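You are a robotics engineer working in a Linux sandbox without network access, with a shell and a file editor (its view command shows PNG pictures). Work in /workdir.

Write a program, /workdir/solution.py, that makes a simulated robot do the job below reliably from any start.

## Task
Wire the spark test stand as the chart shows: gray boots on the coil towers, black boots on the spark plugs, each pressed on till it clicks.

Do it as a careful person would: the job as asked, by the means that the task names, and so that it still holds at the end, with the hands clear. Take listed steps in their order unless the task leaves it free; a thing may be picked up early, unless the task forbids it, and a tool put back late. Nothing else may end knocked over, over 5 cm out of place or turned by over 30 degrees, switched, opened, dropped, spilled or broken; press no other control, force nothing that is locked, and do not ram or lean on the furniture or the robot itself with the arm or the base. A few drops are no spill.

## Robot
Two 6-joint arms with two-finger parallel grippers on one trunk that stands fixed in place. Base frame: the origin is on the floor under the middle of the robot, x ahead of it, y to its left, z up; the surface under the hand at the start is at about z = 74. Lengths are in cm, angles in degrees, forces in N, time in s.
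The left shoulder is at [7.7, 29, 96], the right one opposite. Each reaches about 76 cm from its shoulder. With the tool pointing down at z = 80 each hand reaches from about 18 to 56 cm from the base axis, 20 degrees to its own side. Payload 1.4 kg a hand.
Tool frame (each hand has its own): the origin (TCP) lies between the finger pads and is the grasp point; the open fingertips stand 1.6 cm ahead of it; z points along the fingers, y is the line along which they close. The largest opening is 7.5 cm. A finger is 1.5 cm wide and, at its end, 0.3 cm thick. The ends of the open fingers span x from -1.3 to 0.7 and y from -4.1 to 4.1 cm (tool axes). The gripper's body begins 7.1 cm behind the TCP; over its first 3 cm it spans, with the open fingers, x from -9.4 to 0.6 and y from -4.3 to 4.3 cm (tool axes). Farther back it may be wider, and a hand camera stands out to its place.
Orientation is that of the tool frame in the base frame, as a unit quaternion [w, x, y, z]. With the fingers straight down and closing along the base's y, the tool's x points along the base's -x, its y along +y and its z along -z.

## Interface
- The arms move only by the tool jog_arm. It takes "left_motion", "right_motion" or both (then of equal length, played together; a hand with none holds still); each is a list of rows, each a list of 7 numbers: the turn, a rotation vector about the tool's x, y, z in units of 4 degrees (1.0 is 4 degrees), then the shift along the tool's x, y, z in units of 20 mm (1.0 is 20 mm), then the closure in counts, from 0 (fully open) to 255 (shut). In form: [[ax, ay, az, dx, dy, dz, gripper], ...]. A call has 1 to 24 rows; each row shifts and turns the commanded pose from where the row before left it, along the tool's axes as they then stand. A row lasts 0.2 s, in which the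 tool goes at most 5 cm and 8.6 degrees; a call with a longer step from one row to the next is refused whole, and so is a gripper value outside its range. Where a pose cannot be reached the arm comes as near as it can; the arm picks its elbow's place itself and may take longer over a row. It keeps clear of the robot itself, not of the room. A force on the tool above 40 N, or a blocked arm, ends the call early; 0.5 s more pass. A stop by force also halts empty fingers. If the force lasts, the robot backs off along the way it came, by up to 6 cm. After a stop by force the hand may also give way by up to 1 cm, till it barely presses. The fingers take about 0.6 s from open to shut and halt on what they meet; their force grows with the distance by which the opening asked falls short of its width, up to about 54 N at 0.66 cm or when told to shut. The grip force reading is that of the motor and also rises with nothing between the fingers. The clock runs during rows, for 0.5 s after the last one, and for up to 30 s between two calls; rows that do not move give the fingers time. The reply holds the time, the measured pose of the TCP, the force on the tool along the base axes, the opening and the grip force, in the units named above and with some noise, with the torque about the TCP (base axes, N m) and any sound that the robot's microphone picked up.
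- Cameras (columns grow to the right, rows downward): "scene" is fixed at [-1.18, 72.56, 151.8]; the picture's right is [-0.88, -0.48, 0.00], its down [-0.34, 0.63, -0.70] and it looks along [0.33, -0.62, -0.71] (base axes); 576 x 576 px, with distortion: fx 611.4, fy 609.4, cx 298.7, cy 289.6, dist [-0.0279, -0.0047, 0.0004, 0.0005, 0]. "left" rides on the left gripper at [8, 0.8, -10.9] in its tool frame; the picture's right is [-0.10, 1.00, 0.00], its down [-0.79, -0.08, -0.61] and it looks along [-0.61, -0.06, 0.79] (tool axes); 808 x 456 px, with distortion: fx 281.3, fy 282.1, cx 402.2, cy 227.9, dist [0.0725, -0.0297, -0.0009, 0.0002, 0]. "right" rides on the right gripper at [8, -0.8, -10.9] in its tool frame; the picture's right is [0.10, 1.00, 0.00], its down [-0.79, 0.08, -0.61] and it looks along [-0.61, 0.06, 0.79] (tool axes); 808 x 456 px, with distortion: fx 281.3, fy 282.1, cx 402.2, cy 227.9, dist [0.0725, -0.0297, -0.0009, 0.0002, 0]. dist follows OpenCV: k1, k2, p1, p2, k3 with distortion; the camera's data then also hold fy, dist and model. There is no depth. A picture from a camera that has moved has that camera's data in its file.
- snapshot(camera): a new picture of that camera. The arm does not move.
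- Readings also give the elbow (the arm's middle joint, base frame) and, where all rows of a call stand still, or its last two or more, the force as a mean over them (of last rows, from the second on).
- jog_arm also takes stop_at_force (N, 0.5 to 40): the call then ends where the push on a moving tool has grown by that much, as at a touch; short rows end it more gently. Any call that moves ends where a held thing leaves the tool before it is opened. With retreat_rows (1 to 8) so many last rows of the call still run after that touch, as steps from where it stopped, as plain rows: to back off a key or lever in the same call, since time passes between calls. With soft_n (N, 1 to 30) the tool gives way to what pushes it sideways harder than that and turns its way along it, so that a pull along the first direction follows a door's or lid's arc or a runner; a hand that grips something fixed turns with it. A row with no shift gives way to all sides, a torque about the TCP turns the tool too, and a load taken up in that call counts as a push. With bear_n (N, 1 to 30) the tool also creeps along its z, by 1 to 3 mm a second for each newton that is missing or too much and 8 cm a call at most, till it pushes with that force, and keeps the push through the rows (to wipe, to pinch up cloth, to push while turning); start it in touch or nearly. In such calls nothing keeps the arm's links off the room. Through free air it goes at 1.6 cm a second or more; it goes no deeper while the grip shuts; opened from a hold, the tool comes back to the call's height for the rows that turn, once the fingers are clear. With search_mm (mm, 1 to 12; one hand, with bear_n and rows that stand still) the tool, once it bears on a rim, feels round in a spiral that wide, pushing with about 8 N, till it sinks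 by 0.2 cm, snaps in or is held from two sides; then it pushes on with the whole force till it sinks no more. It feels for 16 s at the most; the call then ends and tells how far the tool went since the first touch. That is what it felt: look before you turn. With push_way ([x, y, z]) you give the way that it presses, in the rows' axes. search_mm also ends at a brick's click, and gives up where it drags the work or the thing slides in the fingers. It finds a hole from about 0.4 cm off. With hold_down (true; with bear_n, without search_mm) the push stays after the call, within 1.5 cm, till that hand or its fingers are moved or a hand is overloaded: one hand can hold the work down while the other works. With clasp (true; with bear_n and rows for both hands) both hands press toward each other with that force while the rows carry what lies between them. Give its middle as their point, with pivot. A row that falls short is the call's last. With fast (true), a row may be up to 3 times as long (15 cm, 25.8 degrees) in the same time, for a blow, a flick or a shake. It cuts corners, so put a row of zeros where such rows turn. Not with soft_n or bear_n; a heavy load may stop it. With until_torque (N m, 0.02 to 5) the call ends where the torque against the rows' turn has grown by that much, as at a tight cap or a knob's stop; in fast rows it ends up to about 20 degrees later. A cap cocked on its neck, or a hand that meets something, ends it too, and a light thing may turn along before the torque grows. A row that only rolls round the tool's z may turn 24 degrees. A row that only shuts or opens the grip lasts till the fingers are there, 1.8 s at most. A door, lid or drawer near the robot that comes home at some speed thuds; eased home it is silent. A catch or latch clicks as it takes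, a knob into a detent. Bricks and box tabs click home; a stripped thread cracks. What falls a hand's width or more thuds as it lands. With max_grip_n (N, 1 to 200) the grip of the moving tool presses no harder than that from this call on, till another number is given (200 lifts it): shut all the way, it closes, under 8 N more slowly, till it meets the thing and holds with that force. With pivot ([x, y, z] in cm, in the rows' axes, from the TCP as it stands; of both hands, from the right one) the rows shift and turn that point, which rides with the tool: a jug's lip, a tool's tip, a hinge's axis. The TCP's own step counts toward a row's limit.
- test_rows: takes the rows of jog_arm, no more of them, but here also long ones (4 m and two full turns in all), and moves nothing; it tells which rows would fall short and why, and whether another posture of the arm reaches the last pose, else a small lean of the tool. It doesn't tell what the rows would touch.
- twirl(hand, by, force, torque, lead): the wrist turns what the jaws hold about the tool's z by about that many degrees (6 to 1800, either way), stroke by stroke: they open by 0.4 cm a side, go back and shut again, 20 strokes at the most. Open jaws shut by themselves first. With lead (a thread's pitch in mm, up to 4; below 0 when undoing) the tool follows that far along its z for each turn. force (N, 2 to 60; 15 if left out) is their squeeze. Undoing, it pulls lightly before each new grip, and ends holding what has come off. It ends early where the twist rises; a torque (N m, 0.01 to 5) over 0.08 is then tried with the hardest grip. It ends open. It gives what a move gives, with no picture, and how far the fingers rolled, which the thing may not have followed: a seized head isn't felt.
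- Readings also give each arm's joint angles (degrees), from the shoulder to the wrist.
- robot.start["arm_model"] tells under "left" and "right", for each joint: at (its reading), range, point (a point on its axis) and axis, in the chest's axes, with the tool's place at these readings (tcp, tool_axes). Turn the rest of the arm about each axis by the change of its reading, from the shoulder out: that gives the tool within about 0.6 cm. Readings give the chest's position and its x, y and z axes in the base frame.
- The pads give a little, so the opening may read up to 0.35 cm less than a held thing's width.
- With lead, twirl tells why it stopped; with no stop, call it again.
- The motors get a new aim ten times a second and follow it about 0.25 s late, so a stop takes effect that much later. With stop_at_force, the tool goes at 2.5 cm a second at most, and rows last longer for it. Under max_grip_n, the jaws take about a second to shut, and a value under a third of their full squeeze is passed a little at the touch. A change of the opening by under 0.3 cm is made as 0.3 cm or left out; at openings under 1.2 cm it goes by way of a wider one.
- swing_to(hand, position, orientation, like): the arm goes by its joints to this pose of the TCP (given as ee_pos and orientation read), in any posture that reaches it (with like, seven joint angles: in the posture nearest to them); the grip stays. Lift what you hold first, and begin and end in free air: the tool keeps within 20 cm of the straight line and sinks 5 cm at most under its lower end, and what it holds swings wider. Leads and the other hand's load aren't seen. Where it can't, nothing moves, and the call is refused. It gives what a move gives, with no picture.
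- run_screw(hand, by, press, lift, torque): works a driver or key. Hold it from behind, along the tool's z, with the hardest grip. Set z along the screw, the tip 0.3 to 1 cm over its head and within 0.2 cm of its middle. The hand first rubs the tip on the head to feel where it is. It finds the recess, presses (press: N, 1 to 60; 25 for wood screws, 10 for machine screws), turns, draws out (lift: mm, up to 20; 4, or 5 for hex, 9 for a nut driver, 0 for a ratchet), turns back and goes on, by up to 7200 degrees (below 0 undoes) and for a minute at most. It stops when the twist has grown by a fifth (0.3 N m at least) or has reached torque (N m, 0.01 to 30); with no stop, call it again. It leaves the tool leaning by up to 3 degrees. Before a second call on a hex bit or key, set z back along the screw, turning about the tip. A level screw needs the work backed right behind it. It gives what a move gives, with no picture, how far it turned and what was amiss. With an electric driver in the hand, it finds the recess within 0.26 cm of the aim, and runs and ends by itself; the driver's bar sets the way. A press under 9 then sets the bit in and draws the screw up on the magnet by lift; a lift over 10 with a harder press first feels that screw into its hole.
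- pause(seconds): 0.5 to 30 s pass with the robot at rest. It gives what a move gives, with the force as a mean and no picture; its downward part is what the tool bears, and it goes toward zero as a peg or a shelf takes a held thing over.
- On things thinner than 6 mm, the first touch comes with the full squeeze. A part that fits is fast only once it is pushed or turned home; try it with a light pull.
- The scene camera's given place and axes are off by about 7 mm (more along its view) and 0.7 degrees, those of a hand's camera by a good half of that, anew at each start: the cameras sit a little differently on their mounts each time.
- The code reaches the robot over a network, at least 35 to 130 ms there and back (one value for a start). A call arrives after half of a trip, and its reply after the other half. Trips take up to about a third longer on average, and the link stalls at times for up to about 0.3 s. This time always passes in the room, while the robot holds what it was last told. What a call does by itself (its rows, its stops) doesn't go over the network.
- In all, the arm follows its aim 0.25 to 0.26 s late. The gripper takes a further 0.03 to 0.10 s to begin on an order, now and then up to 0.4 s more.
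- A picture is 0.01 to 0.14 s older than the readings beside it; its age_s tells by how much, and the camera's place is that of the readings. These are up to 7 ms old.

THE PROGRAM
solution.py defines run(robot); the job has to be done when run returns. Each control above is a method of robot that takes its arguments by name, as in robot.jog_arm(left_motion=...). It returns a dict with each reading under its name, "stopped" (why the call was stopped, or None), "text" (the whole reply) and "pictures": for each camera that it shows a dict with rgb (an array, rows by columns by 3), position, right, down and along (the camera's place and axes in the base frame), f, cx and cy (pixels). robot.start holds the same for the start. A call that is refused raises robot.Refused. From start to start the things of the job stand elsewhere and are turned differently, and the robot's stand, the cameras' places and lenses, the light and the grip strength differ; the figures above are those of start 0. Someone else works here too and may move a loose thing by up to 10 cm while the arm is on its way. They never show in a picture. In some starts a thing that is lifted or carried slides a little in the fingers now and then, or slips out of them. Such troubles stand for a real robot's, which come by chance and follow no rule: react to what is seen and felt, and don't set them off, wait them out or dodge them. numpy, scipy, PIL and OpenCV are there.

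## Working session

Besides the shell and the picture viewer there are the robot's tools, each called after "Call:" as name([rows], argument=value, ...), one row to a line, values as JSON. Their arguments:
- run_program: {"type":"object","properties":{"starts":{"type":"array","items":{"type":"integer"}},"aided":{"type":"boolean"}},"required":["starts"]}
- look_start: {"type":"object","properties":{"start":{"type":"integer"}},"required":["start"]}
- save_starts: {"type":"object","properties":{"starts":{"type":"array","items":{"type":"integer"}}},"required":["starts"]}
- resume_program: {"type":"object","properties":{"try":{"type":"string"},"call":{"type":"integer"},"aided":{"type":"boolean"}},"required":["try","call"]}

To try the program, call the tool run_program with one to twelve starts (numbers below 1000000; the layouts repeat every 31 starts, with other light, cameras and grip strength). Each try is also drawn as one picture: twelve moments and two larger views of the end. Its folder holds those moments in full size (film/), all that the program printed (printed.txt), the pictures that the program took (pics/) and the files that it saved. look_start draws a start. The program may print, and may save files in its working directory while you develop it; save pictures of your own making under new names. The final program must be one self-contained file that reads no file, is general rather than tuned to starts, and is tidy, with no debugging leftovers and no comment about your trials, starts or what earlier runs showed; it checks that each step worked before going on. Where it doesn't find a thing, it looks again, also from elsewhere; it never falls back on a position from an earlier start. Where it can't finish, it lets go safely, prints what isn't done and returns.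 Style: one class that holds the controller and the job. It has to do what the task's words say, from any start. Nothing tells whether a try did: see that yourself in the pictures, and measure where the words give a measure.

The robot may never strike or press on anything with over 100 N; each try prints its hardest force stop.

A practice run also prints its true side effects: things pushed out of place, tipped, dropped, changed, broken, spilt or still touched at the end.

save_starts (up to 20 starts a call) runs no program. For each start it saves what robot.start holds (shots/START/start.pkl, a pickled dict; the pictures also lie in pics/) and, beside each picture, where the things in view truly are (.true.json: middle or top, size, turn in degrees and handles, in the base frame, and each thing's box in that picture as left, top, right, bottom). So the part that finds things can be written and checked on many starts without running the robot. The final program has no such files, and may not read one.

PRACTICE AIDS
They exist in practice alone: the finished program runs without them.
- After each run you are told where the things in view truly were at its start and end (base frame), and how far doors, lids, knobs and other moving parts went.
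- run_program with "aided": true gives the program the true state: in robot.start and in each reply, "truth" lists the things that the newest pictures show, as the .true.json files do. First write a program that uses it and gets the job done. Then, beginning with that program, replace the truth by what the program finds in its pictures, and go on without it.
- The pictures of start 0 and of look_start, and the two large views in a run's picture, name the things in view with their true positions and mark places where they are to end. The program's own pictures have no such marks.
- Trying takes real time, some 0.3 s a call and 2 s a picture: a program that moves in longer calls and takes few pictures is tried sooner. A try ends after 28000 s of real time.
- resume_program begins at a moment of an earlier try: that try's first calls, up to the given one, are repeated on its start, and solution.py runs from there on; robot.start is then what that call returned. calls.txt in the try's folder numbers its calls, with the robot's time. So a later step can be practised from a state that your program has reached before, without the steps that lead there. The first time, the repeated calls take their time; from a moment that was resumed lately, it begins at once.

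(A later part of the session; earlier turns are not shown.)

```bash
cd /workdir; sed -n 858,992p runs/035_start516/log.txt | cut -c1-175
```

```text
    # LEAD look 151 g[-6.83 31.26  0.95] yaw-102 up1 m1.04 wing 1 ends 2 others 1
    plan g[-6.83 31.26  0.95] yaw-102 up1 m1.04 -> left cost 0.97 grip [1.68 0.11 0.92] y-0 l-7 p13 cpu 0.3
    plan g[-6.83 31.26  0.95] yaw-102 up1 m1.04 -> left cost 0.97 grip [1.68 0.11 0.92] y-0 l-7 p13 cpu 0.2
    travel c693 t963 l [-6.01 31.63  6.82] y-102 l-7 p14 err [-0.18  0.13 -0.04] q [ -11.   16.  127.   50.   79. -113.]
    look 152 c694 l share 0.84 at [-5.93 31.6   6.89] y-102 l-7 p14 corr [ 0.26 -0.16  0.11] [ 0.23 -0.46  0.2 ] gap 3.24 cpu 1.8
    plan g[-6.8  31.03  1.04] yaw-104 up1 m1.04 -> left cost 1.29 grip [1.68 0.11 0.92] y-0 l-7 p13 cpu 0.3
    reach c696 [-6.32 31.38  4.14] y-104 l-7 p14 [-0.13  0.1   0.06] [-0.11  0.07 -0.05] F [-2.0, 0.0, 0.1]
    look 153 c697 l share 0.89 at [-6.45 31.58  4.02] y-104 l-7 p14 corr [-0.02  0.13 -0.07] [-0.17 -0.24  0.13] gap 3.24 cpu 2.0
    reach c698 [-6.54 31.46  1.94] y-104 l-7 p13 [-0.06  0.05 -0.06] F [-2.3, 0.2, 1.7]
    look 154 c699 l share 0.94 at [-6.62 31.54  1.93] y-104 l-7 p13 corr [-0.02  0.03  0.05] [-0.03 -0.21 -0.01] gap 3.24 cpu 1.7
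    boot g[-6.77 31.09  1.05] yaw-103 up-0 m1.04 
    squeeze gap 1.22 55.9
    follow c701 [-6.23 31.55  5.83] y-104 l-7 p13 F [-0.5, 0.8, -1.2] gap 1.22
    follow c702 [-6.36 26.47 24.81] y-58 l0 p13 F [-0.4, 0.6, -1.3] gap 1.22
    travel c702 t976 l [-6.25 26.4  24.88] y-57 l0 p13 err [-0.11  0.08 -0.06] q [  0.  -7. 108.  74.  79. -57.]
    follow c703 [-6.56 14.39  9.8 ] y-34 l0 p13 F [-3.9, 2.1, -1.4] gap 1.22
    follow c704 [-4.13 10.33  4.51] y-0 l-7 p13 F [-2.4, 2.1, 0.7] gap 1.84
    travel c704 t982 l [-3.87 10.11  4.63] y-0 l-7 p13 err [-0.26  0.22 -0.13] q [ 27.  21. 129.  19.  89.  27.]
    look 155 c705 l share 0.94 at [-4.17 10.46  4.47] y-0 l-6 p13 corr [-0.04  0.14 -0.03] [ 0.18 -0.25  0.22] gap 1.84 cpu 2.7
    held moved 0.12 grip [1.76 0.01 0.92] y-0 l0 p12 mouth [-1.72 10.36  3.59] 
    reach c707 [-3.74 10.12  4.67] y-0 l-7 p12 [-0.23  0.22 -0.04] [-0.07  0.1  -0.08] F [-2.7, 1.5, 2.3]
    reach c710 [-3.04 10.12  4.67] y-0 l-7 p12 [-0.05  0.14 -0.13] [-0.04  0.02 -0.1 ] [-0.01  0.01  0.03] F [1.3, -0.4, -1.8]
    look 156 c711 l share 0.92 at [-3.08 10.08  4.66] y-0 l-7 p12 corr [-0.03 -0.05 -0.04] [ 0.08 -0.01 -0.16] gap 1.94 cpu 2.2
    held moved 0.02 grip [1.78 0.01 0.92] y-0 l0 p12 mouth [-0.65  9.96  3.74] 
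    slide B 3.2
      c712 mouth [ 0.07 -0.06  0.11] ax [-0.19  0.58] F [-3.6, 0.7, 1.0] lag [ 0.18 -0.28  0.16] gap 1.94
      c713 mouth [0.38 0.01 0.04] ax [-0.11 -0.  ] F [-2.8, 0.3, -0.1] lag [ 0.3  -0.29  0.14] gap 1.94
      c714 mouth [ 0.46  0.02 -0.01] ax [-0.16 -0.91] F [-1.6, 0.0, 2.3] lag [ 0.62 -0.31  0.13] gap 1.94
      c715 mouth [ 0.63  0.05 -0.05] ax [ 0.22 -0.48] F [-3.5, 1.3, -1.8] lag [ 0.98 -0.38  0.22] gap 1.94
      c716 mouth [ 0.77  0.07 -0.07] ax [ 0.23 -0.25] F [-8.0, 2.6, -1.3] lag [ 1.47 -0.46  0.32] gap 1.94
      c717 mouth [ 0.84  0.11 -0.05] ax [ 0.25 -0.25] F [-3.3, -1.7, -3.0] lag [ 2.   -0.57  0.38] gap 1.94
      c718 mouth [ 0.92  0.11 -0.03] ax [ 0.35 -0.14] F [-4.3, -1.3, -3.1] lag [ 2.44 -0.65  0.45] gap 1.94
      c719 mouth [ 0.99  0.09 -0.01] ax [ 0.37 -0.25] F [-7.7, 1.7, -2.9] lag [ 2.91 -0.71  0.51] gap 1.94
      c720 mouth [ 1.41  0.09 -0.  ] ax [0.46 0.78] F [-5.4, -0.6, -5.4] lag [ 3.05 -0.78  0.66] gap 1.94
      c721 mouth [ 1.5   0.11 -0.02] ax [ 0.38 -0.02] F [-11.2, 1.9, -3.1] lag [ 3.35 -0.81  0.63] gap 1.94
      c722 mouth [ 1.61  0.08 -0.04] ax [ 0.15 -0.35] F [-12.3, 1.3, -1.6] lag [ 3.89 -0.88  0.76] gap 1.94
      c723 mouth [1.65 0.08 0.01] ax [ 0.26 -0.25] F [-14.1, 1.7, -3.8] lag [ 4.64 -0.96  0.9 ] gap 1.94
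      c724 mouth [1.77 0.08 0.01] ax [ 0.6  -0.27] F [-10.4, 0.3, -1.5] lag [ 5.37 -1.03  1.11] gap 1.94
      c725 mouth [1.88 0.1  0.02] ax [0.47 0.09] F [-15.9, 1.2, -0.2] lag [ 6.33 -1.15  1.41] gap 1.94
      c726 mouth [1.98 0.08 0.03] ax [0.73 0.07] F [-17.4, -0.5, -1.2] lag [ 7.32 -1.21  1.73] gap 1.94
      c727 mouth [2.07 0.11 0.06] ax [1.09 0.05] F [-23.8, 0.9, -2.9] lag [ 8.29 -1.3   2.05] gap 1.94
      c728 mouth [2.17 0.11 0.06] ax [1.33 0.04] F [-29.1, 0.1, -0.7] lag [ 9.23 -1.35  2.43] gap 1.94
      c729 mouth [2.27 0.15 0.05] ax [1.57 0.14] F [-26.5, -3.8, 2.4] lag [10.18 -1.43  2.86] gap 1.94
      !! call 730 stopped in row 2 (left hand): the force on the tool passed its limit at 40 N (the readings are from after the stop); the commanded pose is now the measured o
      c730 mouth [ 1.48  0.15 -0.09] ax [ 1.49 -1.69] F [-2.9, -4.0, -0.8] lag [0. 0. 0.] gap 1.94
      c731 mouth [ 1.53  0.17 -0.09] ax [ 1.38 -1.57] F [-2.2, -4.9, -0.4] lag [-0.04 -0.02  0.01] gap 1.94
    slide B -0.5
      c732 mouth [ 1.42  0.03 -0.05] ax [0.37 0.09] F [2.2, -1.0, -0.2] lag [-0.52  0.01  0.04] gap 1.94
      c733 mouth [ 1.37 -0.01 -0.06] ax [0.02 0.46] F [3.6, -2.1, -1.6] lag [-1.04  0.07  0.07] gap 1.94
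      c734 mouth [ 1.31 -0.06 -0.04] ax [-0.12  0.24] F [-0.4, -0.2, -1.7] lag [-1.48  0.17  0.07] gap 1.94
      c735 mouth [ 1.16 -0.01 -0.12] ax [-0.12  0.13] F [-2.4, 0.6, -3.1] lag [-1.85  0.19  0.16] gap 1.94
      c736 mouth [ 0.84 -0.04 -0.08] ax [-0.4  -0.55] F [8.1, -0.6, -5.4] lag [-2.14  0.26  0.14] gap 1.94
      c737 mouth [ 0.6  -0.04 -0.06] ax [-0.48 -0.09] F [6.0, -1.1, -4.4] lag [-2.3   0.28  0.16] gap 1.94
      c738 mouth [-1.    0.32 -0.22] ax [-0.49 -2.85] F [2.5, 0.0, 0.4] lag [-1.17 -0.03  0.18] gap 1.94
      c739 mouth [-0.31  0.38 -0.18] ax [-0.51 -1.24] F [-2.6, 0.2, -0.7] lag [-0.66 -0.06  0.06] gap 1.94
    reach c741 [-3.72 10.12  4.87] y-0 l-7 p12 [ 0.94 -0.02  0.15] [ 0.29 -0.1   0.12] F [0.6, -0.3, 0.2]
    reach c743 [-3.02 10.12  4.87] y-0 l-7 p12 [-0.27  0.09 -0.04] [-0.05  0.04  0.04] F [-2.4, 1.0, -0.9]
    look 157 c744 l share 0.93 at [-3.08 10.1   4.91] y-0 l-7 p12 corr [-0.   -0.06 -0.  ] [ 0.02 -0.13 -0.05] gap 1.94 cpu 1.8
    held moved 0.03 grip [1.75 0.01 0.91] y-0 l0 p13 mouth [-0.64  9.97  3.97] 
    slide B 3.2
      c745 mouth [-0.15 -0.08  0.28] ax [0.22 0.11] F [-1.5, 0.4, 0.0] lag [-0.64 -0.03  0.03] gap 1.94
      c746 mouth [0.23 0.01 0.23] ax [ 0.44 -0.01] F [-3.7, 0.7, -0.1] lag [-0.63 -0.07  0.04] gap 1.94
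      c747 mouth [0.36 0.02 0.13] ax [-0.08 -0.56] F [-2.7, 0.5, -1.3] lag [-0.37 -0.11  0.1 ] gap 1.94
      c748 mouth [0.42 0.04 0.11] ax [ 0.05 -0.68] F [-3.5, -0.2, -0.6] lag [ 0.16 -0.18  0.15] gap 1.94
      c749 mouth [0.57 0.07 0.13] ax [ 0.21 -0.35] F [-2.9, -0.4, -2.8] lag [ 0.53 -0.26  0.21] gap 1.94
      c750 mouth [0.63 0.04 0.12] ax [ 0.22 -0.35] F [-5.4, 0.7, -2.1] lag [ 1.07 -0.31  0.29] gap 1.94
      c751 mouth [0.71 0.09 0.1 ] ax [0.13 0.01] F [-2.3, -0.7, -3.8] lag [ 1.51 -0.41  0.42] gap 1.94
      c752 mouth [0.77 0.06 0.11] ax [ 0.24 -0.11] F [-7.3, 0.2, -7.1] lag [ 2.   -0.46  0.5 ] gap 1.94
      c753 mouth [0.84 0.07 0.1 ] ax [ 0.42 -0.12] F [-2.8, -3.7, -7.5] lag [ 2.48 -0.54  0.64] gap 1.94
      c754 mouth [0.94 0.02 0.14] ax [0.23 0.01] F [-11.0, 0.0, -7.7] lag [ 3.05 -0.57  0.76] gap 1.94
      c755 mouth [1.03 0.03 0.15] ax [0.38 0.23] F [-9.7, -1.1, -9.5] lag [ 3.79 -0.65  0.93] gap 1.94
      c756 mouth [1.4  0.05 0.18] ax [0.65 0.67] F [-15.3, 1.3, -9.3] lag [ 4.36 -0.72  1.16] gap 1.94
      c757 mouth [1.72 0.05 0.17] ax [0.35 0.23] F [-15.2, -0.5, -11.6] lag [ 4.45 -0.74  1.17] gap 1.94
      c758 mouth [1.77 0.06 0.18] ax [ 0.3  -0.58] F [-15.0, -1.0, -10.7] lag [ 4.81 -0.77  1.16] gap 1.94
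      c759 mouth [1.84 0.07 0.18] ax [ 0.44 -0.47] F [-17.6, -0.5, -11.8] lag [ 5.77 -0.86  1.45] gap 1.94
      c760 mouth [1.93 0.06 0.22] ax [ 0.55 -0.13] F [-10.9, -4.9, -10.0] lag [ 6.74 -0.94  1.77] gap 1.94
      c761 mouth [2.05 0.06 0.23] ax [ 0.69 -0.02] F [-16.8, -3.3, -10.2] lag [ 7.67 -1.01  2.13] gap 1.94
      c762 mouth [2.2  0.05 0.25] ax [ 0.57 -0.01] F [-12.4, -5.5, -8.2] lag [ 8.6  -1.06  2.5 ] gap 1.94
      c763 mouth [2.3  0.09 0.25] ax [ 0.67 -0.02] F [-17.1, -5.8, -8.5] lag [ 9.59 -1.14  2.92] gap 1.94
      !! call 764 stopped in row 2 (left hand): the arm was blocked; the commanded pose is now the measured one ['stopped in row 2 (left hand): the arm was blocked; the comman
      c764 mouth [1.57 0.06 0.02] ax [ 0.32 -1.96] F [-2.5, -1.8, -3.8] lag [0. 0. 0.] gap 1.94
      c765 mouth [1.6  0.07 0.03] ax [ 0.32 -1.73] F [-0.6, -2.2, -3.9] lag [-0.03 -0.02  0.01] gap 1.94
    reach c768 [-0.99 10.83  9.71] y0 l-7 p11 [0.62 0.   0.15] [0.14 0.01 0.09] F [-4.7, 1.9, -0.1]
    look 158 c769 l share 0.88 at [-0.95 10.86  9.87] y0 l-7 p11 corr [-0.11  0.02  0.07] [-0.19  0.12  0.05] gap 3.24 cpu 2.2
    seen B g[-0.88 10.07  4.04] yaw1 up6 m1.04 mouth [1.21 0.12 0.49]
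    # NOTE c769 look 158 the boot didn't click
    reach c770 [-1.42 11.15 12.31] y0 l-7 p11 [0.1  0.02 0.03] F [3.4, -1.7, -1.4]
    reach c771 [-1.32 11.18 15.34] y0 l-7 p11 [-0.11  0.04 -0.02] F [-0.1, 0.1, -1.9]
== op 16 B->B c771 t1048 real 2087
    plan g[-0.89 10.    3.76] yaw0 up0 m0.00 -> left cost 0.02 grip [1.86 0.06 0.48] y-0 l-7 p32 cpu 0.2
      !! swing 773
    travel c773 t1052 l [-1.13 10.67  9.21] y-0 l-7 p32 err [-0.07 -0.02 -0.08] q [ 28.   7. 137.   7.  99.  28.]
    look 159 c774 l share 0.90 at [-1.29 10.67  9.08] y-0 l-7 p32 corr [-0.09  0.02 -0.05] [ 0.17 -0.08  0.01] gap 3.24 cpu 2.0
    seen B g[-0.9  10.02  3.9 ] yaw1 up2 m0.77 mouth [1.19 0.04 0.2 ]
    reach c777 [-1.16 10.08  4.37] y0 l-7 p34 [ 0.54 -0.2   0.33] [ 0.43 -0.2   0.23] [ 0.27 -0.08  0.07] F [2.5, 1.3, 1.5]
    look 160 c778 l share 0.95 at [-0.63 10.1   4.43] y1 l-7 p34 corr [ 0.26  0.11 -0.01] [-0.1  -0.21  0.23] gap 3.24 cpu 2.1
    seen B g[-1.02 10.02  3.79] yaw0 up-1 m0.98 mouth [1.08 0.02 0.  ]
    boot g[-1.02 10.02  3.79] yaw0 up-1 m0.98 
    squeeze gap 1.91 56.3
    slide B -0.7
      c780 mouth [ 0.82 -0.03  0.04] ax [-0.08  0.07] F [5.9, -1.1, -0.9] lag [-1.5   0.47 -0.69] gap 1.91
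      c781 mouth [ 0.59 -0.02  0.02] ax [-0.01  0.07] F [3.9, 1.6, 0.6] lag [-1.67  0.5  -0.75] gap 1.91
      c782 mouth [ 0.27 -0.02 -0.02] ax [-0.31 -0.13] F [4.4, 0.1, 2.4] lag [-1.74  0.52 -0.78] gap 1.91
      c783 mouth [-0.87  0.14 -0.44] ax [-0.96 -1.7 ] F [3.2, -0.2, 0.9] lag [-1.01  0.36 -0.46] gap 1.91
      c784 mouth [-0.73  0.2  -0.26] ax [-0.64 -1.25] F [1.6, 0.8, -1.8] lag [-0.13 -0.04 -0.16] gap 1.91
    follow c785 [-2.94 10.08  4.58] y0 l-7 p36 F [1.2, 0.3, 1.7] gap 1.91
    travel c785 t1064 l [-3.02 10.08  4.41] y-0 l-7 p35 err [ 0.08 -0.    0.17] q [ 33.  13. 147. -12. 103.  31.]
    look 161 c786 l share 0.95 at [-2.82 10.21  4.52] y0 l-7 p36 corr [ 0.12  0.14 -0.06] [ 0.11 -0.13  0.05] gap 1.91 cpu 2.6
    held moved 0.01 grip [2.48 0.   0.66] y-0 l0 p35 mouth [-1.09 10.14  3.89] 
    reach c787 [-3.02 10.08  4.42] y-0 l-7 p35 [0.17 0.05 0.1 ] F [-0.6, 1.8, 1.5]
    reach c791 [-2.32 10.08  4.42] y-0 l-7 p35 [-0.26  0.17 -0.08] [-0.27  0.13 -0.13] [-0.23  0.1  -0.13] [-0.1   0.13 -0.07] F [-1.4, 0.0, -1.2]
    look 162 c792 l share 0.94 at [-2.54 10.13  4.27] y-0 l-7 p35 corr [-0.13 -0.08 -0.07] [ 0.15 -0.01 -0.32] gap 1.91 cpu 2.1
    held COVERED 0.00 grip [2.48 0.   0.66] y-0 l0 p35 mouth [-0.83 10.03  3.61] 
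    slide B 3.2
      c793 mouth [-0.22 -0.05  0.15] ax [0.01 0.56] F [-0.6, -0.2, 0.2] lag [ 0.34 -0.29  0.17] gap 1.91
      c794 mouth [ 0.21 -0.01  0.03] ax [0.45 0.17] F [-2.3, 1.7, 1.0] lag [ 0.32 -0.28  0.13] gap 1.91
      c795 mouth [ 0.3   0.08 -0.11] ax [-0.16 -0.76] F [-10.1, 3.9, 10.2] lag [ 0.62 -0.37  0.21] gap 1.91
      c796 mouth [ 0.35  0.11 -0.08] ax [-0.14 -0.5 ] F [-7.8, 3.3, 10.4] lag [ 1.06 -0.46  0.41] gap 1.91
      c797 mouth [0.49 0.07 0.  ] ax [-0.03 -0.4 ] F [-7.3, 2.7, 5.0] lag [ 1.34 -0.49  0.54] gap 1.91
      c798 mouth [ 0.92  0.07 -0.  ] ax [0.38 0.66] F [-7.6, 0.8, 2.7] lag [ 1.43 -0.54  0.79] gap 1.91
      c799 mouth [ 1.1   0.08 -0.03] ax [ 0.03 -0.14] F [-12.9, 3.5, 9.9] lag [ 1.66 -0.58  0.77] gap 1.91
      c800 mouth [ 1.15  0.07 -0.02] ax [ 0.32 -0.16] F [-9.9, 2.5, 12.1] lag [ 2.16 -0.62  0.97] gap 1.91
      c801 mouth [1.25 0.11 0.02] ax [ 0.45 -0.42] F [-13.1, 2.8, 8.9] lag [ 2.48 -0.69  1.14] gap 1.91
      c802 mouth [ 1.31  0.09 -0.  ] ax [0.33 0.06] F [-12.7, 1.6, 12.2] lag [ 2.89 -0.74  1.39] gap 1.91
      c803 mouth [1.39 0.09 0.04] ax [ 0.36 -0.16] F [-17.1, 3.8, 10.4] lag [ 3.31 -0.8   1.6 ] gap 1.91
      !! call 804 None ['heard: snap']
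      c804 mouth [1.69 0.09 0.07] ax [0.57 0.3 ] F [-14.7, 3.2, 5.4] lag [ 3.61 -0.84  1.9 ] gap 1.91
      c805 mouth [ 1.43  0.06 -0.02] ax [ 0.2 -0.3] F [0.6, -0.7, 0.2] lag [0.25 0.02 0.06] gap 1.91
    reach c808 [-0.33 10.8   9.33] y0 l-7 p35 [ 0.44 -0.6   0.1 ] [ 0.01 -0.15  0.06] F [-0.4, 1.3, -0.1]
    look 163 c809 l share 0.90 at [-0.41 10.66  9.45] y-0 l-7 p35 corr [-0.09 -0.    0.06] [-0.16 -0.04  0.25] gap 3.2 cpu 1.6
    seen B g[ 0.26 10.51  3.73] yaw6 up-5 m0.52 mouth [ 2.34  0.72 -0.2 ]
    # NOTE c809 look 163 the boot has come off B
    reach c810 [-1.85 10.92 11.47] y-0 l-7 p35 [ 0.14 -0.15  0.04] F [2.6, 0.1, -1.1]
    reach c811 [-1.71 10.77 14.51] y-0 l-8 p36 [ 0.09 -0.16  0.03] F [-0.1, -0.4, -2.0]
== op 17 B->B c811 t1089 real 2182
```

```bash
cd /workdir; sed -n 830,948p runs/035_start524/log.txt | cut -c1-175
```

```text
    # LEAD look 140 g[-6.15 25.36  0.85] yaw-77 up-1 m1.04 wing 1 ends 2 others 1
    plan g[-6.15 25.36  0.85] yaw-77 up-1 m1.04 -> left cost 0.23 grip [1.98 0.   0.93] y-0 l0 p13 cpu 0.2
    plan g[-6.15 25.36  0.85] yaw-77 up-1 m1.04 -> left cost 0.23 grip [1.98 0.   0.93] y-0 l0 p13 cpu 0.3
    travel c684 t978 l [-6.16 25.41  6.78] y-77 l0 p12 err [ 0.05 -0.07 -0.03] q [  5. -10. 154.  26.  79. -71.]
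    look 141 c685 l share 0.92 at [-6.   25.42  6.78] y-77 l0 p12 corr [0.11 0.07 0.02] [ 0.15 -0.28  0.07] gap 3.23 cpu 1.5
    plan g[-6.15 25.34  1.06] yaw-77 up-1 m1.04 -> left cost 0.21 grip [1.98 0.   0.93] y-0 l0 p13 cpu 0.2
    reach c686 [-6.41 25.37  4.19] y-77 l0 p12 [ 0.04 -0.07 -0.03] F [-0.9, 1.1, 2.5]
    look 142 c687 l share 0.90 at [-6.28 25.37  4.11] y-77 l0 p12 corr [ 0.1   0.07 -0.05] [-0.05  0.07  0.1 ] gap 3.23 cpu 2.0
    reach c688 [-6.34 25.36  2.  ] y-77 l0 p13 [ 0.03 -0.05  0.03] F [-1.6, -0.3, 1.9]
    look 143 c689 l share 0.88 at [-6.26 25.24  1.99] y-77 l0 p12 corr [ 0.06 -0.07 -0.04] [ 0.01 -0.02  0.01] gap 3.23 cpu 1.6
    boot g[-6.09 25.28  1.06] yaw-78 up-1 m1.04 
    squeeze gap 1.22 52.0
    follow c691 [-6.16 24.95  5.91] y-78 l-0 p12 F [0.3, 1.1, -1.3] gap 1.22
    follow c692 [-6.06 25.77 24.81] y-75 l-0 p13 F [-1.2, 0.1, -1.3] gap 1.22
    travel c692 t988 l [-6.   26.   24.93] y-74 l0 p13 err [-0.06 -0.23 -0.12] q [  3. -24. 120.  75.  78. -70.]
    follow c694 [-5.01 13.92  5.48] y-0 l-0 p13 F [-0.1, -1.0, -1.7] gap 1.25
    follow c695 [-3.17  6.03  5.41] y0 l-7 p13 F [-0.1, 1.1, 1.3] gap 1.78
    travel c695 t997 l [-3.4   6.11  4.68] y0 l-7 p13 err [ 0.24 -0.08  0.72] q [ 42.  12. 137.  11.  94.  43.]
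    look 144 c696 l share 0.88 at [-3.11  6.21  5.23] y0 l-7 p13 corr [ 0.05  0.18 -0.18] [ 0.15 -0.09 -0.01] gap 1.78 cpu 1.6
    held moved 0.06 grip [2.12 0.03 0.94] y-0 l0 p11 mouth [-1.    6.09  4.37] 
    reach c697 [-3.38  6.14  4.69] y-0 l-7 p11 [ 0.11 -0.14 -0.  ] F [-1.2, 1.7, -0.1]
    reach c699 [-2.68  6.14  4.69] y-0 l-7 p11 [ 0.13 -0.19 -0.  ] [ 0.01 -0.01  0.02] F [-2.0, 0.0, 0.8]
    look 145 c700 l share 0.88 at [-2.74  6.02  4.71] y-1 l-7 p11 corr [-0.07 -0.12  0.01] [-0.03 -0.11 -0.24] gap 1.91 cpu 1.8
    held moved 0.01 grip [2.13 0.04 0.94] y-0 l0 p11 mouth [-0.67  5.85  3.78] 
    slide C 3.2
      c701 mouth [-0.24 -0.07  0.02] ax [-0.26  0.13] F [-1.1, -1.1, -0.6] lag [ 0.09  0.22 -0.  ] gap 1.91
      c702 mouth [ 0.2  -0.    0.04] ax [-0.13  0.23] F [-1.9, 1.2, 0.5] lag [ 0.05  0.18 -0.03] gap 1.91
      c703 mouth [ 0.55 -0.   -0.11] ax [-0.14 -0.16] F [-4.5, 2.2, 1.0] lag [0.1  0.19 0.1 ] gap 1.91
      c704 mouth [ 0.61  0.06 -0.05] ax [-0.16 -0.88] F [-2.9, 0.9, -0.7] lag [0.43 0.12 0.08] gap 1.91
      c705 mouth [ 0.66  0.07 -0.05] ax [-0.03 -0.53] F [-3.9, -0.5, -3.5] lag [0.86 0.07 0.17] gap 1.91
      c706 mouth [ 0.71  0.09 -0.07] ax [-0.36 -0.4 ] F [-3.5, -0.4, -5.3] lag [ 1.3  -0.    0.29] gap 1.91
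      c707 mouth [ 0.77  0.13 -0.04] ax [-0.47 -0.29] F [-3.8, -3.0, -5.8] lag [ 1.71 -0.09  0.37] gap 1.91
      c708 mouth [ 0.94  0.12 -0.06] ax [-0.67  0.29] F [-7.2, -1.1, -3.3] lag [ 2.03 -0.16  0.52] gap 1.91
      c709 mouth [ 1.    0.2  -0.06] ax [-0.43  0.15] F [-10.7, -1.3, -3.2] lag [ 2.57 -0.29  0.65] gap 1.91
      c710 mouth [ 1.03  0.23 -0.06] ax [-0.19  0.03] F [-8.8, -4.6, -1.5] lag [ 3.08 -0.39  0.8 ] gap 1.91
      c711 mouth [ 1.09  0.26 -0.04] ax [-0.18  0.14] F [-13.9, -1.0, -2.1] lag [ 3.62 -0.5   0.97] gap 1.91
      c712 mouth [ 1.18  0.27 -0.02] ax [0.05 0.13] F [-17.8, -1.6, -4.4] lag [ 4.27 -0.6   1.17] gap 1.91
      c713 mouth [1.27 0.31 0.01] ax [-0.05  0.36] F [-17.9, -1.2, -1.3] lag [ 5.08 -0.72  1.44] gap 1.91
      c714 mouth [1.39 0.4  0.01] ax [0.19 0.22] F [-25.9, -2.3, -1.9] lag [ 5.96 -0.88  1.78] gap 1.91
      c715 mouth [1.5  0.45 0.02] ax [0.32 0.32] F [-30.7, -4.4, -1.7] lag [ 6.88 -1.03  2.16] gap 1.91
      !! call 716 stopped in row 2 (left hand): the force on the tool passed its limit at 40 N (the readings are from after the stop); the commanded pose is now the measured o
      c716 mouth [ 0.85  0.2  -0.04] ax [ 0.14 -0.91] F [-6.6, -7.8, -2.0] lag [0. 0. 0.] gap 1.91
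      c717 mouth [ 0.87  0.21 -0.05] ax [ 0.03 -0.91] F [-7.1, -8.4, -0.4] lag [-0.02 -0.01  0.01] gap 1.91
    slide C -0.5
      c718 mouth [ 0.73  0.09 -0.08] ax [0.1  0.17] F [0.8, -4.3, -1.9] lag [-0.48 -0.08  0.04] gap 1.91
      c719 mouth [ 0.33  0.13 -0.07] ax [ 0.07 -0.52] F [-0.6, 0.1, -0.3] lag [-0.67 -0.14  0.02] gap 1.91
      c720 mouth [ 0.1   0.17 -0.05] ax [ 0.09 -0.39] F [2.1, -1.3, -1.7] lag [-0.85 -0.24  0.03] gap 1.91
      c721 mouth [-0.42  0.18 -0.04] ax [-0.02 -0.48] F [1.7, -1.0, -1.3] lag [-0.74 -0.29  0.03] gap 1.91
      c722 mouth [-0.76  0.18 -0.12] ax [-0.02 -0.44] F [2.7, -1.8, -1.8] lag [-0.81 -0.38  0.14] gap 1.91
      c723 mouth [-0.04  0.45 -0.13] ax [0.04 0.9 ] F [-0.3, -0.8, 0.9] lag [-0.71 -0.28  0.03] gap 1.91
    reach c725 [-3.37  6.15  4.89] y-0 l-7 p12 [0.62 0.11 0.02] [ 0.31 -0.04 -0.04] F [1.7, -0.9, -1.0]
    reach c726 [-2.67  6.15  4.89] y-0 l-7 p12 [ 0.   -0.03  0.02] F [-2.1, -0.1, 0.7]
    look 146 c727 l share 0.89 at [-2.66  6.15  4.88] y-0 l-7 p12 corr [ 0.01  0.03 -0.02] [ 0.03 -0.09 -0.01] gap 1.91 cpu 1.9
    held moved 0.10 grip [2.22 0.04 0.96] y-0 l0 p8 mouth [-0.63  6.01  4.03] 
    slide C 3.2
      c728 mouth [-0.04 -0.05  0.37] ax [0.4 0.8] F [-1.3, 1.3, 0.5] lag [-0.74 -0.31  0.  ] gap 1.91
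      c729 mouth [0.14 0.04 0.34] ax [-0.   -0.51] F [-3.6, 2.4, 0.1] lag [-0.54 -0.41 -0.05] gap 1.91
      c730 mouth [0.27 0.09 0.22] ax [-0.1  -0.64] F [-1.0, -0.3, 1.2] lag [-0.07 -0.5   0.04] gap 1.91
      c731 mouth [0.34 0.16 0.19] ax [-0.31 -0.53] F [-3.3, -1.5, 1.1] lag [ 0.42 -0.63  0.12] gap 1.91
      c732 mouth [0.45 0.18 0.19] ax [-0.41  0.06] F [-4.6, -2.2, 1.7] lag [ 0.83 -0.73  0.18] gap 1.91
      c733 mouth [0.48 0.24 0.21] ax [-0.41 -0.19] F [-6.9, -3.8, 1.8] lag [ 1.34 -0.88  0.24] gap 1.91
      c734 mouth [0.51 0.25 0.18] ax [-0.4  -0.07] F [-6.8, -2.5, 4.3] lag [ 1.78 -1.    0.35] gap 1.91
      c735 mouth [0.56 0.27 0.18] ax [-0.4   0.04] F [-9.4, -4.4, 3.5] lag [ 2.2  -1.14  0.45] gap 1.91
      c736 mouth [0.61 0.29 0.16] ax [-0.39  0.15] F [-15.5, 1.2, 4.9] lag [ 2.74 -1.28  0.6 ] gap 1.91
      c737 mouth [0.67 0.32 0.19] ax [-0.39  0.39] F [-12.6, -2.4, 4.2] lag [ 3.39 -1.43  0.74] gap 1.91
      c738 mouth [0.76 0.37 0.18] ax [-0.5   0.61] F [-14.7, -4.2, 4.1] lag [ 4.13 -1.61  0.95] gap 1.91
      c739 mouth [0.87 0.4  0.19] ax [-0.26  0.6 ] F [-25.1, 0.3, 6.4] lag [ 5.03 -1.78  1.22] gap 1.91
      c740 mouth [0.94 0.49 0.18] ax [-0.02  0.59] F [-27.6, -1.4, 8.9] lag [ 6.07 -1.92  1.55] gap 1.91
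      !! call 741 stopped in row 2 (left hand): the force on the tool passed its limit at 40 N (the readings are from after the stop); the commanded pose is now the measured o
      c741 mouth [0.14 0.6  0.22] ax [ 0.4  -1.74] F [0.2, -0.9, 1.2] lag [0. 0. 0.] gap 1.91
      c742 mouth [0.2  0.61 0.18] ax [ 0.18 -1.5 ] F [-1.8, -0.2, 2.1] lag [-0.05 -0.02  0.04] gap 1.91
    slide C -0.5
      c743 mouth [0.21 0.11 0.02] ax [-0.53  0.91] F [2.8, -1.2, -0.4] lag [-0.63 -0.12  0.17] gap 1.91
      c744 mouth [0.02 0.06 0.11] ax [0.02 0.19] F [3.1, -2.8, -1.4] lag [-0.88 -0.08  0.13] gap 1.91
      c745 mouth [-0.6   0.09  0.03] ax [-0.01 -0.83] F [3.0, -1.1, -1.0] lag [-0.89 -0.11  0.23] gap 1.91
      c746 mouth [0.22 0.03 0.02] ax [-0.4   1.26] F [-0.3, 1.5, 0.6] lag [-0.79  0.05  0.02] gap 1.91
    reach c748 [-3.28  6.16  4.51] y-0 l-7 p9 [ 0.85 -0.14 -0.12] [ 0.3  -0.01  0.02] F [0.2, 0.7, -2.1]
    reach c749 [-2.58  6.16  4.51] y-0 l-7 p9 [0.01 0.06 0.03] F [-2.5, 2.0, 0.2]
    look 147 c750 l share 0.90 at [-2.56  6.22  4.6 ] y-0 l-7 p9 corr [0.01 0.   0.06] [-0.02  0.03  0.04] gap 1.91 cpu 1.8
    held moved 0.01 grip [2.23 0.04 0.96] y-0 l0 p9 mouth [-0.59  6.08  3.65] 
    slide C 3.2
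      c751 mouth [-0.41  0.14 -0.12] ax [ 0.14 -0.08] F [-6.0, -0.1, 4.2] lag [-0.49 -0.15  0.17] gap 1.91
      c752 mouth [ 0.    0.1  -0.09] ax [0.17 0.48] F [-8.4, 2.6, 8.1] lag [-0.28 -0.18  0.14] gap 1.91
      c753 mouth [-0.1   0.24 -0.03] ax [ 0.27 -0.81] F [-12.5, 1.2, 9.6] lag [ 0.21 -0.35  0.05] gap 1.91
      c754 mouth [ 0.01  0.23 -0.04] ax [ 0.17 -0.22] F [-8.5, -2.1, 11.0] lag [ 0.43 -0.45  0.03] gap 1.91
      c755 mouth [ 0.07  0.29 -0.11] ax [0.17 0.12] F [-15.9, 1.2, 15.0] lag [ 0.91 -0.62  0.1 ] gap 1.91
      c756 mouth [ 0.11  0.32 -0.09] ax [0.07 0.01] F [-18.0, 0.2, 14.8] lag [ 1.36 -0.77  0.11] gap 1.91
      c757 mouth [ 0.15  0.35 -0.13] ax [ 0.07 -0.01] F [-20.0, 0.9, 18.2] lag [ 1.79 -0.94  0.18] gap 1.91
      c758 mouth [-0.01  0.43 -0.08] ax [-0.27 -0.11] F [-7.1, -5.2, 10.0] lag [ 0.16 -0.08 -0.04] gap 1.91
    slide C -0.5
      c759 mouth [-0.04 -0.08 -0.21] ax [0.16 1.1 ] F [-3.4, 1.3, 15.4] lag [-1.52 -0.53 -0.04] gap 1.91
      c760 mouth [-0.09 -0.07 -0.18] ax [0.15 0.63] F [-5.9, 4.3, 14.0] lag [-1.93 -0.48 -0.07] gap 1.91
      c761 mouth [-0.13 -0.08 -0.16] ax [0.36 0.16] F [-5.6, 2.4, 17.3] lag [-2.37 -0.41 -0.1 ] gap 1.91
      c762 mouth [-0.26 -0.12 -0.14] ax [ 0.35 -0.08] F [-4.6, 3.4, 16.5] lag [-2.7  -0.31 -0.13] gap 1.91
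      c763 mouth [-0.37 -0.25 -0.16] ax [0.  0.2] F [1.5, 1.8, 16.4] lag [-3.14 -0.12 -0.13] gap 1.91
      c764 mouth [-0.44 -0.28 -0.18] ax [ 0.22 -0.04] F [3.7, 2.9, 15.2] lag [-3.6   0.05 -0.1 ] gap 1.91
      c765 mouth [-0.58 -0.35 -0.18] ax [ 0.32 -0.15] F [4.3, 1.5, 15.8] lag [-4.    0.25 -0.09] gap 1.91
      c766 mouth [ 0.04 -0.03 -0.24] ax [0.64 1.77] F [-4.5, 0.5, 8.5] lag [-0.6  -0.29  0.09] gap 1.91
    reach c768 [-3.27  6.15  5.11] y-0 l-7 p9 [ 0.07 -0.09 -0.4 ] [-0.03 -0.14 -0.11] F [2.2, -2.0, -1.1]
    reach c770 [-2.57  6.15  5.11] y-0 l-7 p9 [-0.12 -0.06  0.01] [-0.07  0.03  0.01] F [2.8, -2.0, -1.5]
    look 148 c771 l share 0.88 at [-2.64  6.2   5.09] y-0 l-7 p8 corr [ 0.01  0.02 -0.03] [-0.06  0.11  0.07] gap 1.91 cpu 1.9
    held moved 0.02 grip [2.22 0.04 0.96] y-0 l0 p8 mouth [-0.66  6.05  4.14] 
    slide C 3.2
      c772 mouth [-0.04  0.03  0.47] ax [0.15 0.2 ] F [-1.5, 0.8, 1.3] lag [-0.88 -0.06  0.12] gap 1.91
      c773 mouth [0.11 0.02 0.43] ax [ 0.25 -0.98] F [-4.9, 1.6, 0.0] lag [-0.66 -0.04  0.13] gap 1.91
      c774 mouth [0.17 0.13 0.39] ax [-0.44 -0.74] F [-4.3, 1.9, 0.6] lag [-0.15 -0.21  0.18] gap 1.91
      c775 mouth [0.2  0.14 0.38] ax [-0.43 -0.51] F [-5.1, 3.3, -0.7] lag [ 0.32 -0.31  0.23] gap 1.91
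      c776 mouth [0.23 0.15 0.38] ax [-0.52 -0.28] F [-6.5, 1.8, 0.1] lag [ 0.77 -0.38  0.29] gap 1.91
      c777 mouth [0.3  0.17 0.39] ax [-0.4  -0.04] F [-2.7, -2.4, -0.5] lag [ 1.17 -0.48  0.35] gap 1.91
      c778 mouth [0.36 0.22 0.39] ax [-0.4  -0.06] F [-8.4, 1.0, -0.8] lag [ 1.61 -0.62  0.42] gap 1.91
      c779 mouth [0.2  0.2  0.31] ax [-0.99 -0.38] F [-4.0, 1.1, 0.8] lag [ 0.15 -0.01  0.08] gap 1.91
    slide C -0.5
      c780 mouth [-0.38 -0.23  0.38] ax [ 0.78 -0.38] F [0.5, -0.7, -1.3] lag [-0.97 -0.13  0.15] gap 1.91
      c781 mouth [-0.77 -0.25  0.44] ax [0.59 0.49] F [-3.0, 3.0, 0.2] lag [-0.94  0.    0.11] gap 1.91
      c782 mouth [ 0.03 -0.29  0.37] ax [0.43 2.45] F [-0.8, -0.9, 0.6] lag [-0.78  0.03  0.07] gap 1.91
    reach c783 [-3.28  6.16  4.31] y-0 l-7 p8 [ 0.2  -0.09  0.01] F [0.4, 0.3, 1.7]
    reach c784 [-2.58  6.16  4.31] y-0 l-7 p8 [ 0.   -0.09  0.03] F [-3.5, 0.3, 2.8]
    look 149 c785 l share 0.87 at [-2.58  6.03  4.36] y-0 l-7 p9 corr [-0.   -0.03  0.02] [ 0.04 -0.07 -0.13] gap 1.91 cpu 2.0
    # NOTE c785 look 149 the boot has turned in the fingers
```

```bash
cd /workdir; cat dev/t60.py; cat dev/t62.py; cat src/d_hand.py | head -40
```

```text
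import glob,re,numpy as np,pickle
np.set_printoptions(precision=2,suppress=True,linewidth=200,legacy='1.25')
num=lambda s:np.array([float(x) for x in re.split(r'[ ,]+',s.strip())])
S=[]
for f in sorted(glob.glob('/workdir/runs/0[23][0-9]_*/log.txt')):
    run=int(f.split('/')[3][:3]); s=int(f.split('/')[3].split('start')[1])
    if run<29: continue
    cur=None; held=None; look=None; n=0
    for l in open(f):
        if l.startswith('== op'): n=0
        m=re.match(r'\s+look (\d+) c\d+ (\w) share \S+ at \[(.*?)\] y(\S+) l(\S+) p(\S+)',l)
        if m: look=(int(m[1]),m[2],float(m[4]),float(m[5]),float(m[6]))
        m=re.match(r'\s+held \w+ \S+ grip \[(.*?)\] y(\S+) l(\S+) p(\S+) mouth \[(.*?)\]',l)
        if m: held=(num(m[1]),float(m[4]))
        m=re.match(r'\s+slide (\w) (\S+)',l)
        if m:
            cur=None
            if m[2]=='3.2': cur=dict(run=run,s=s,post=m[1],look=look,held=held,rows=[],end='none',n=n); S.append(cur); at=-0.6; force=1.; n+=1
        if l.strip().startswith(('reach','look','travel')) and cur and cur['rows']: cur=None
        if cur is None: continue
        if 'heard: snap' in l: cur['end']='snap'; cur['k']=len(cur['rows'])
        if 'passed its limit' in l or 'blocked' in l: cur['end']='stop' if cur['end']=='none' else cur['end']; cur['k']=len(cur['rows'])
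        m=re.match(r'\s+c\d+ mouth \[(.*?)\] ax \[(.*?)\] F \[(.*?)\] lag \[(.*?)\]',l)
        if m:
            mo=num(m[1]); cur['rows'].append(np.r_[force,mo,num(m[2]),num(m[3]),num(m[4])]); g=mo[0]-at; at=mo[0]
            force=max(force+((max(1.6,.2*force) if run<34 else np.clip(.2*force,1.6,3.5)) if g<.2 else min(4*(.4-g),.8)),0)
for c in S: c['k']=min(c.get('k',99),len(c['rows'])-1)
pickle.dump(S,open('/workdir/dev/slides.pkl','wb'))
if __name__=='__main__':
    for kind,P in (('gray','ABCDEFGH'),('black','12345678')):
        print(kind)
        for p in P:
            T=[c for c in S if c['post']==p and c['n']==0]; F=np.array([c['rows'][c['k']][0] for c in T if c['end']=='snap'])
            print(p,len(T),'snap',len(F),'stop',sum(c['end']=='stop' for c in T),'none',sum(c['end']=='none' for c in T),np.percentile(F,[0,10,50,90,100]))
    print()
    for key in sorted({(c['s']%31,c['run'],c['s']) for c in S}):
        T=[c for c in S if (c['run'],c['s'])==key[1:]]
        print(key,' '.join(c['post']+(f"{c['rows'][c['k']][0]:.0f}" if c['end']=='snap' else '!' if c['end']=='stop' else '-') for c in sorted(T,key=lambda c:c['post']) if c['post'].isalpha()),'|',' '.join((f"{c['rows'][c['k']][0]:.0f}" if c['end']=='snap' else '!' if c['end']=='stop' else '-') for c in sorted(T,key=lambda c:c['post']) if c['post'].isdigit()))
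exec(open('/workdir/dev/off.py').read())
sys.path.insert(0,'/workdir/dev')
from plot import *
S=pickle.load(open('/workdir/dev/slides.pkl','rb')); B=stand_balls(); PN=[]
for kind,P in (('gray','ABCDEFGH'),('black','12345678')):
    T=[c for c in S if c['post'] in P]
    y=np.array([c['rows'][c['k']][0] if c['end']=='snap' else (45 if c['end']=='stop' else 49)+np.random.rand()*2 for c in T]); C=[]
    for c in T:
        g=frame(attitude(0,c['held'][1]),c['held'][0]); post=c['post']
        on=boot_on(post,SEATED[kind]).pose@frame(about(0,np.radians(c['look'][3])))@g
        balls=B[np.linalg.norm(B[:,1:3]-tip_of(post)[1:],axis=1)>.01]
        C.append(ball_clearance(on[None],2*PROFILE[kind][-1,1]-.1,balls)[0]); c['clr']=C[-1]
    PN.append(panel(C,y,kind+' clearance',[(0,0,255) if c['look'][1]=='l' else (255,0,0) for c in T],700,450))
    for c,f in zip(T,y):
        if f>35: print(c['run'],c['s'],c['s']%31,c['post'],c['n'],c['look'],c['held'],c['end'],round(c['rows'][c['k']][0]),'clr',round(c['clr'],2),'max',round(max(r[1] for r in c['rows']),2),'Fz',c['rows'][max(c['k']-2,0)][7:9])
sheet(PN,2)


# -------------------------------------------------------------------- hand

FINGER_BACK = 0.68
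FINGER = np.array([[1.36, -0.87, 0.25], [-1.38, -3.0, 0.75], [-5.3, -7.1, 2.45], [-7.1, -9.4, 2.45]])  # z, x, thickness


def finger_corners(gap, side):
    """Corners of a finger's cross-sections, from the tip to the root."""
    return np.array([[(x, side * (gap / 2 + y), z) for x in (FINGER_BACK, front) for y in (0, thickness)]
                     for z, front, thickness in FINGER])


def hand_mask(view, gap):
    """Where the hand shows in its own camera; the view's pose is in the tool frame."""
    solids = [np.array(list(itertools.product((-9.4, 0.8), (-4.5, 4.5), (-10.0, -6.2))))]
    for side in (1, -1):
        corners = finger_corners(gap, side)
        solids += [corners[:2], corners[1:]]
    return covered(view, solids)


def finger_edges(view, gap):
    """Points on the fingers' outlines, their pixels, normals and the signs of their contrast."""
    outer = [(FINGER_BACK, 0.25, 1.36), (FINGER_BACK, 0.754, -1.38), (FINGER_BACK, 1.72, -3.67)]
    tip = [(FINGER_BACK, 0, 1.36), (FINGER_BACK, 0.25, 1.36)]
    inner = [(-0.87, 0.01, 1.31), (-2.59, 0.07, -0.7), (-4.17, 0.14, -3.3)]
    lines = [(outer, (14, 22), -Y), (tip, (3,), -Z), (inner, (8, 10), Y)]
    points, tangents, inward = [], [], []
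    for side, (line, counts, way) in itertools.product((1, -1), lines):
        line = (np.array(line) + [0, gap / 2, 0]) * [1, side, 1]
        for start, end, count in zip(line, line[1:], counts):
            points.append(start + np.linspace(0.15, 0.85, count)[:, None] * (end - start))
            tangents.append(np.tile(unit(end - start), (count, 1)))
            inward.append(np.tile(way * [1, side, 1], (count, 1)))
    points = np.vstack(points)
    pixels, normals = normals_in(view, points, np.vstack(tangents))
    return points, pixels, normals, -np.sign(((project(view, points + 0.05 * np.vstack(inward)) - pixels) * normals).sum(1))
```

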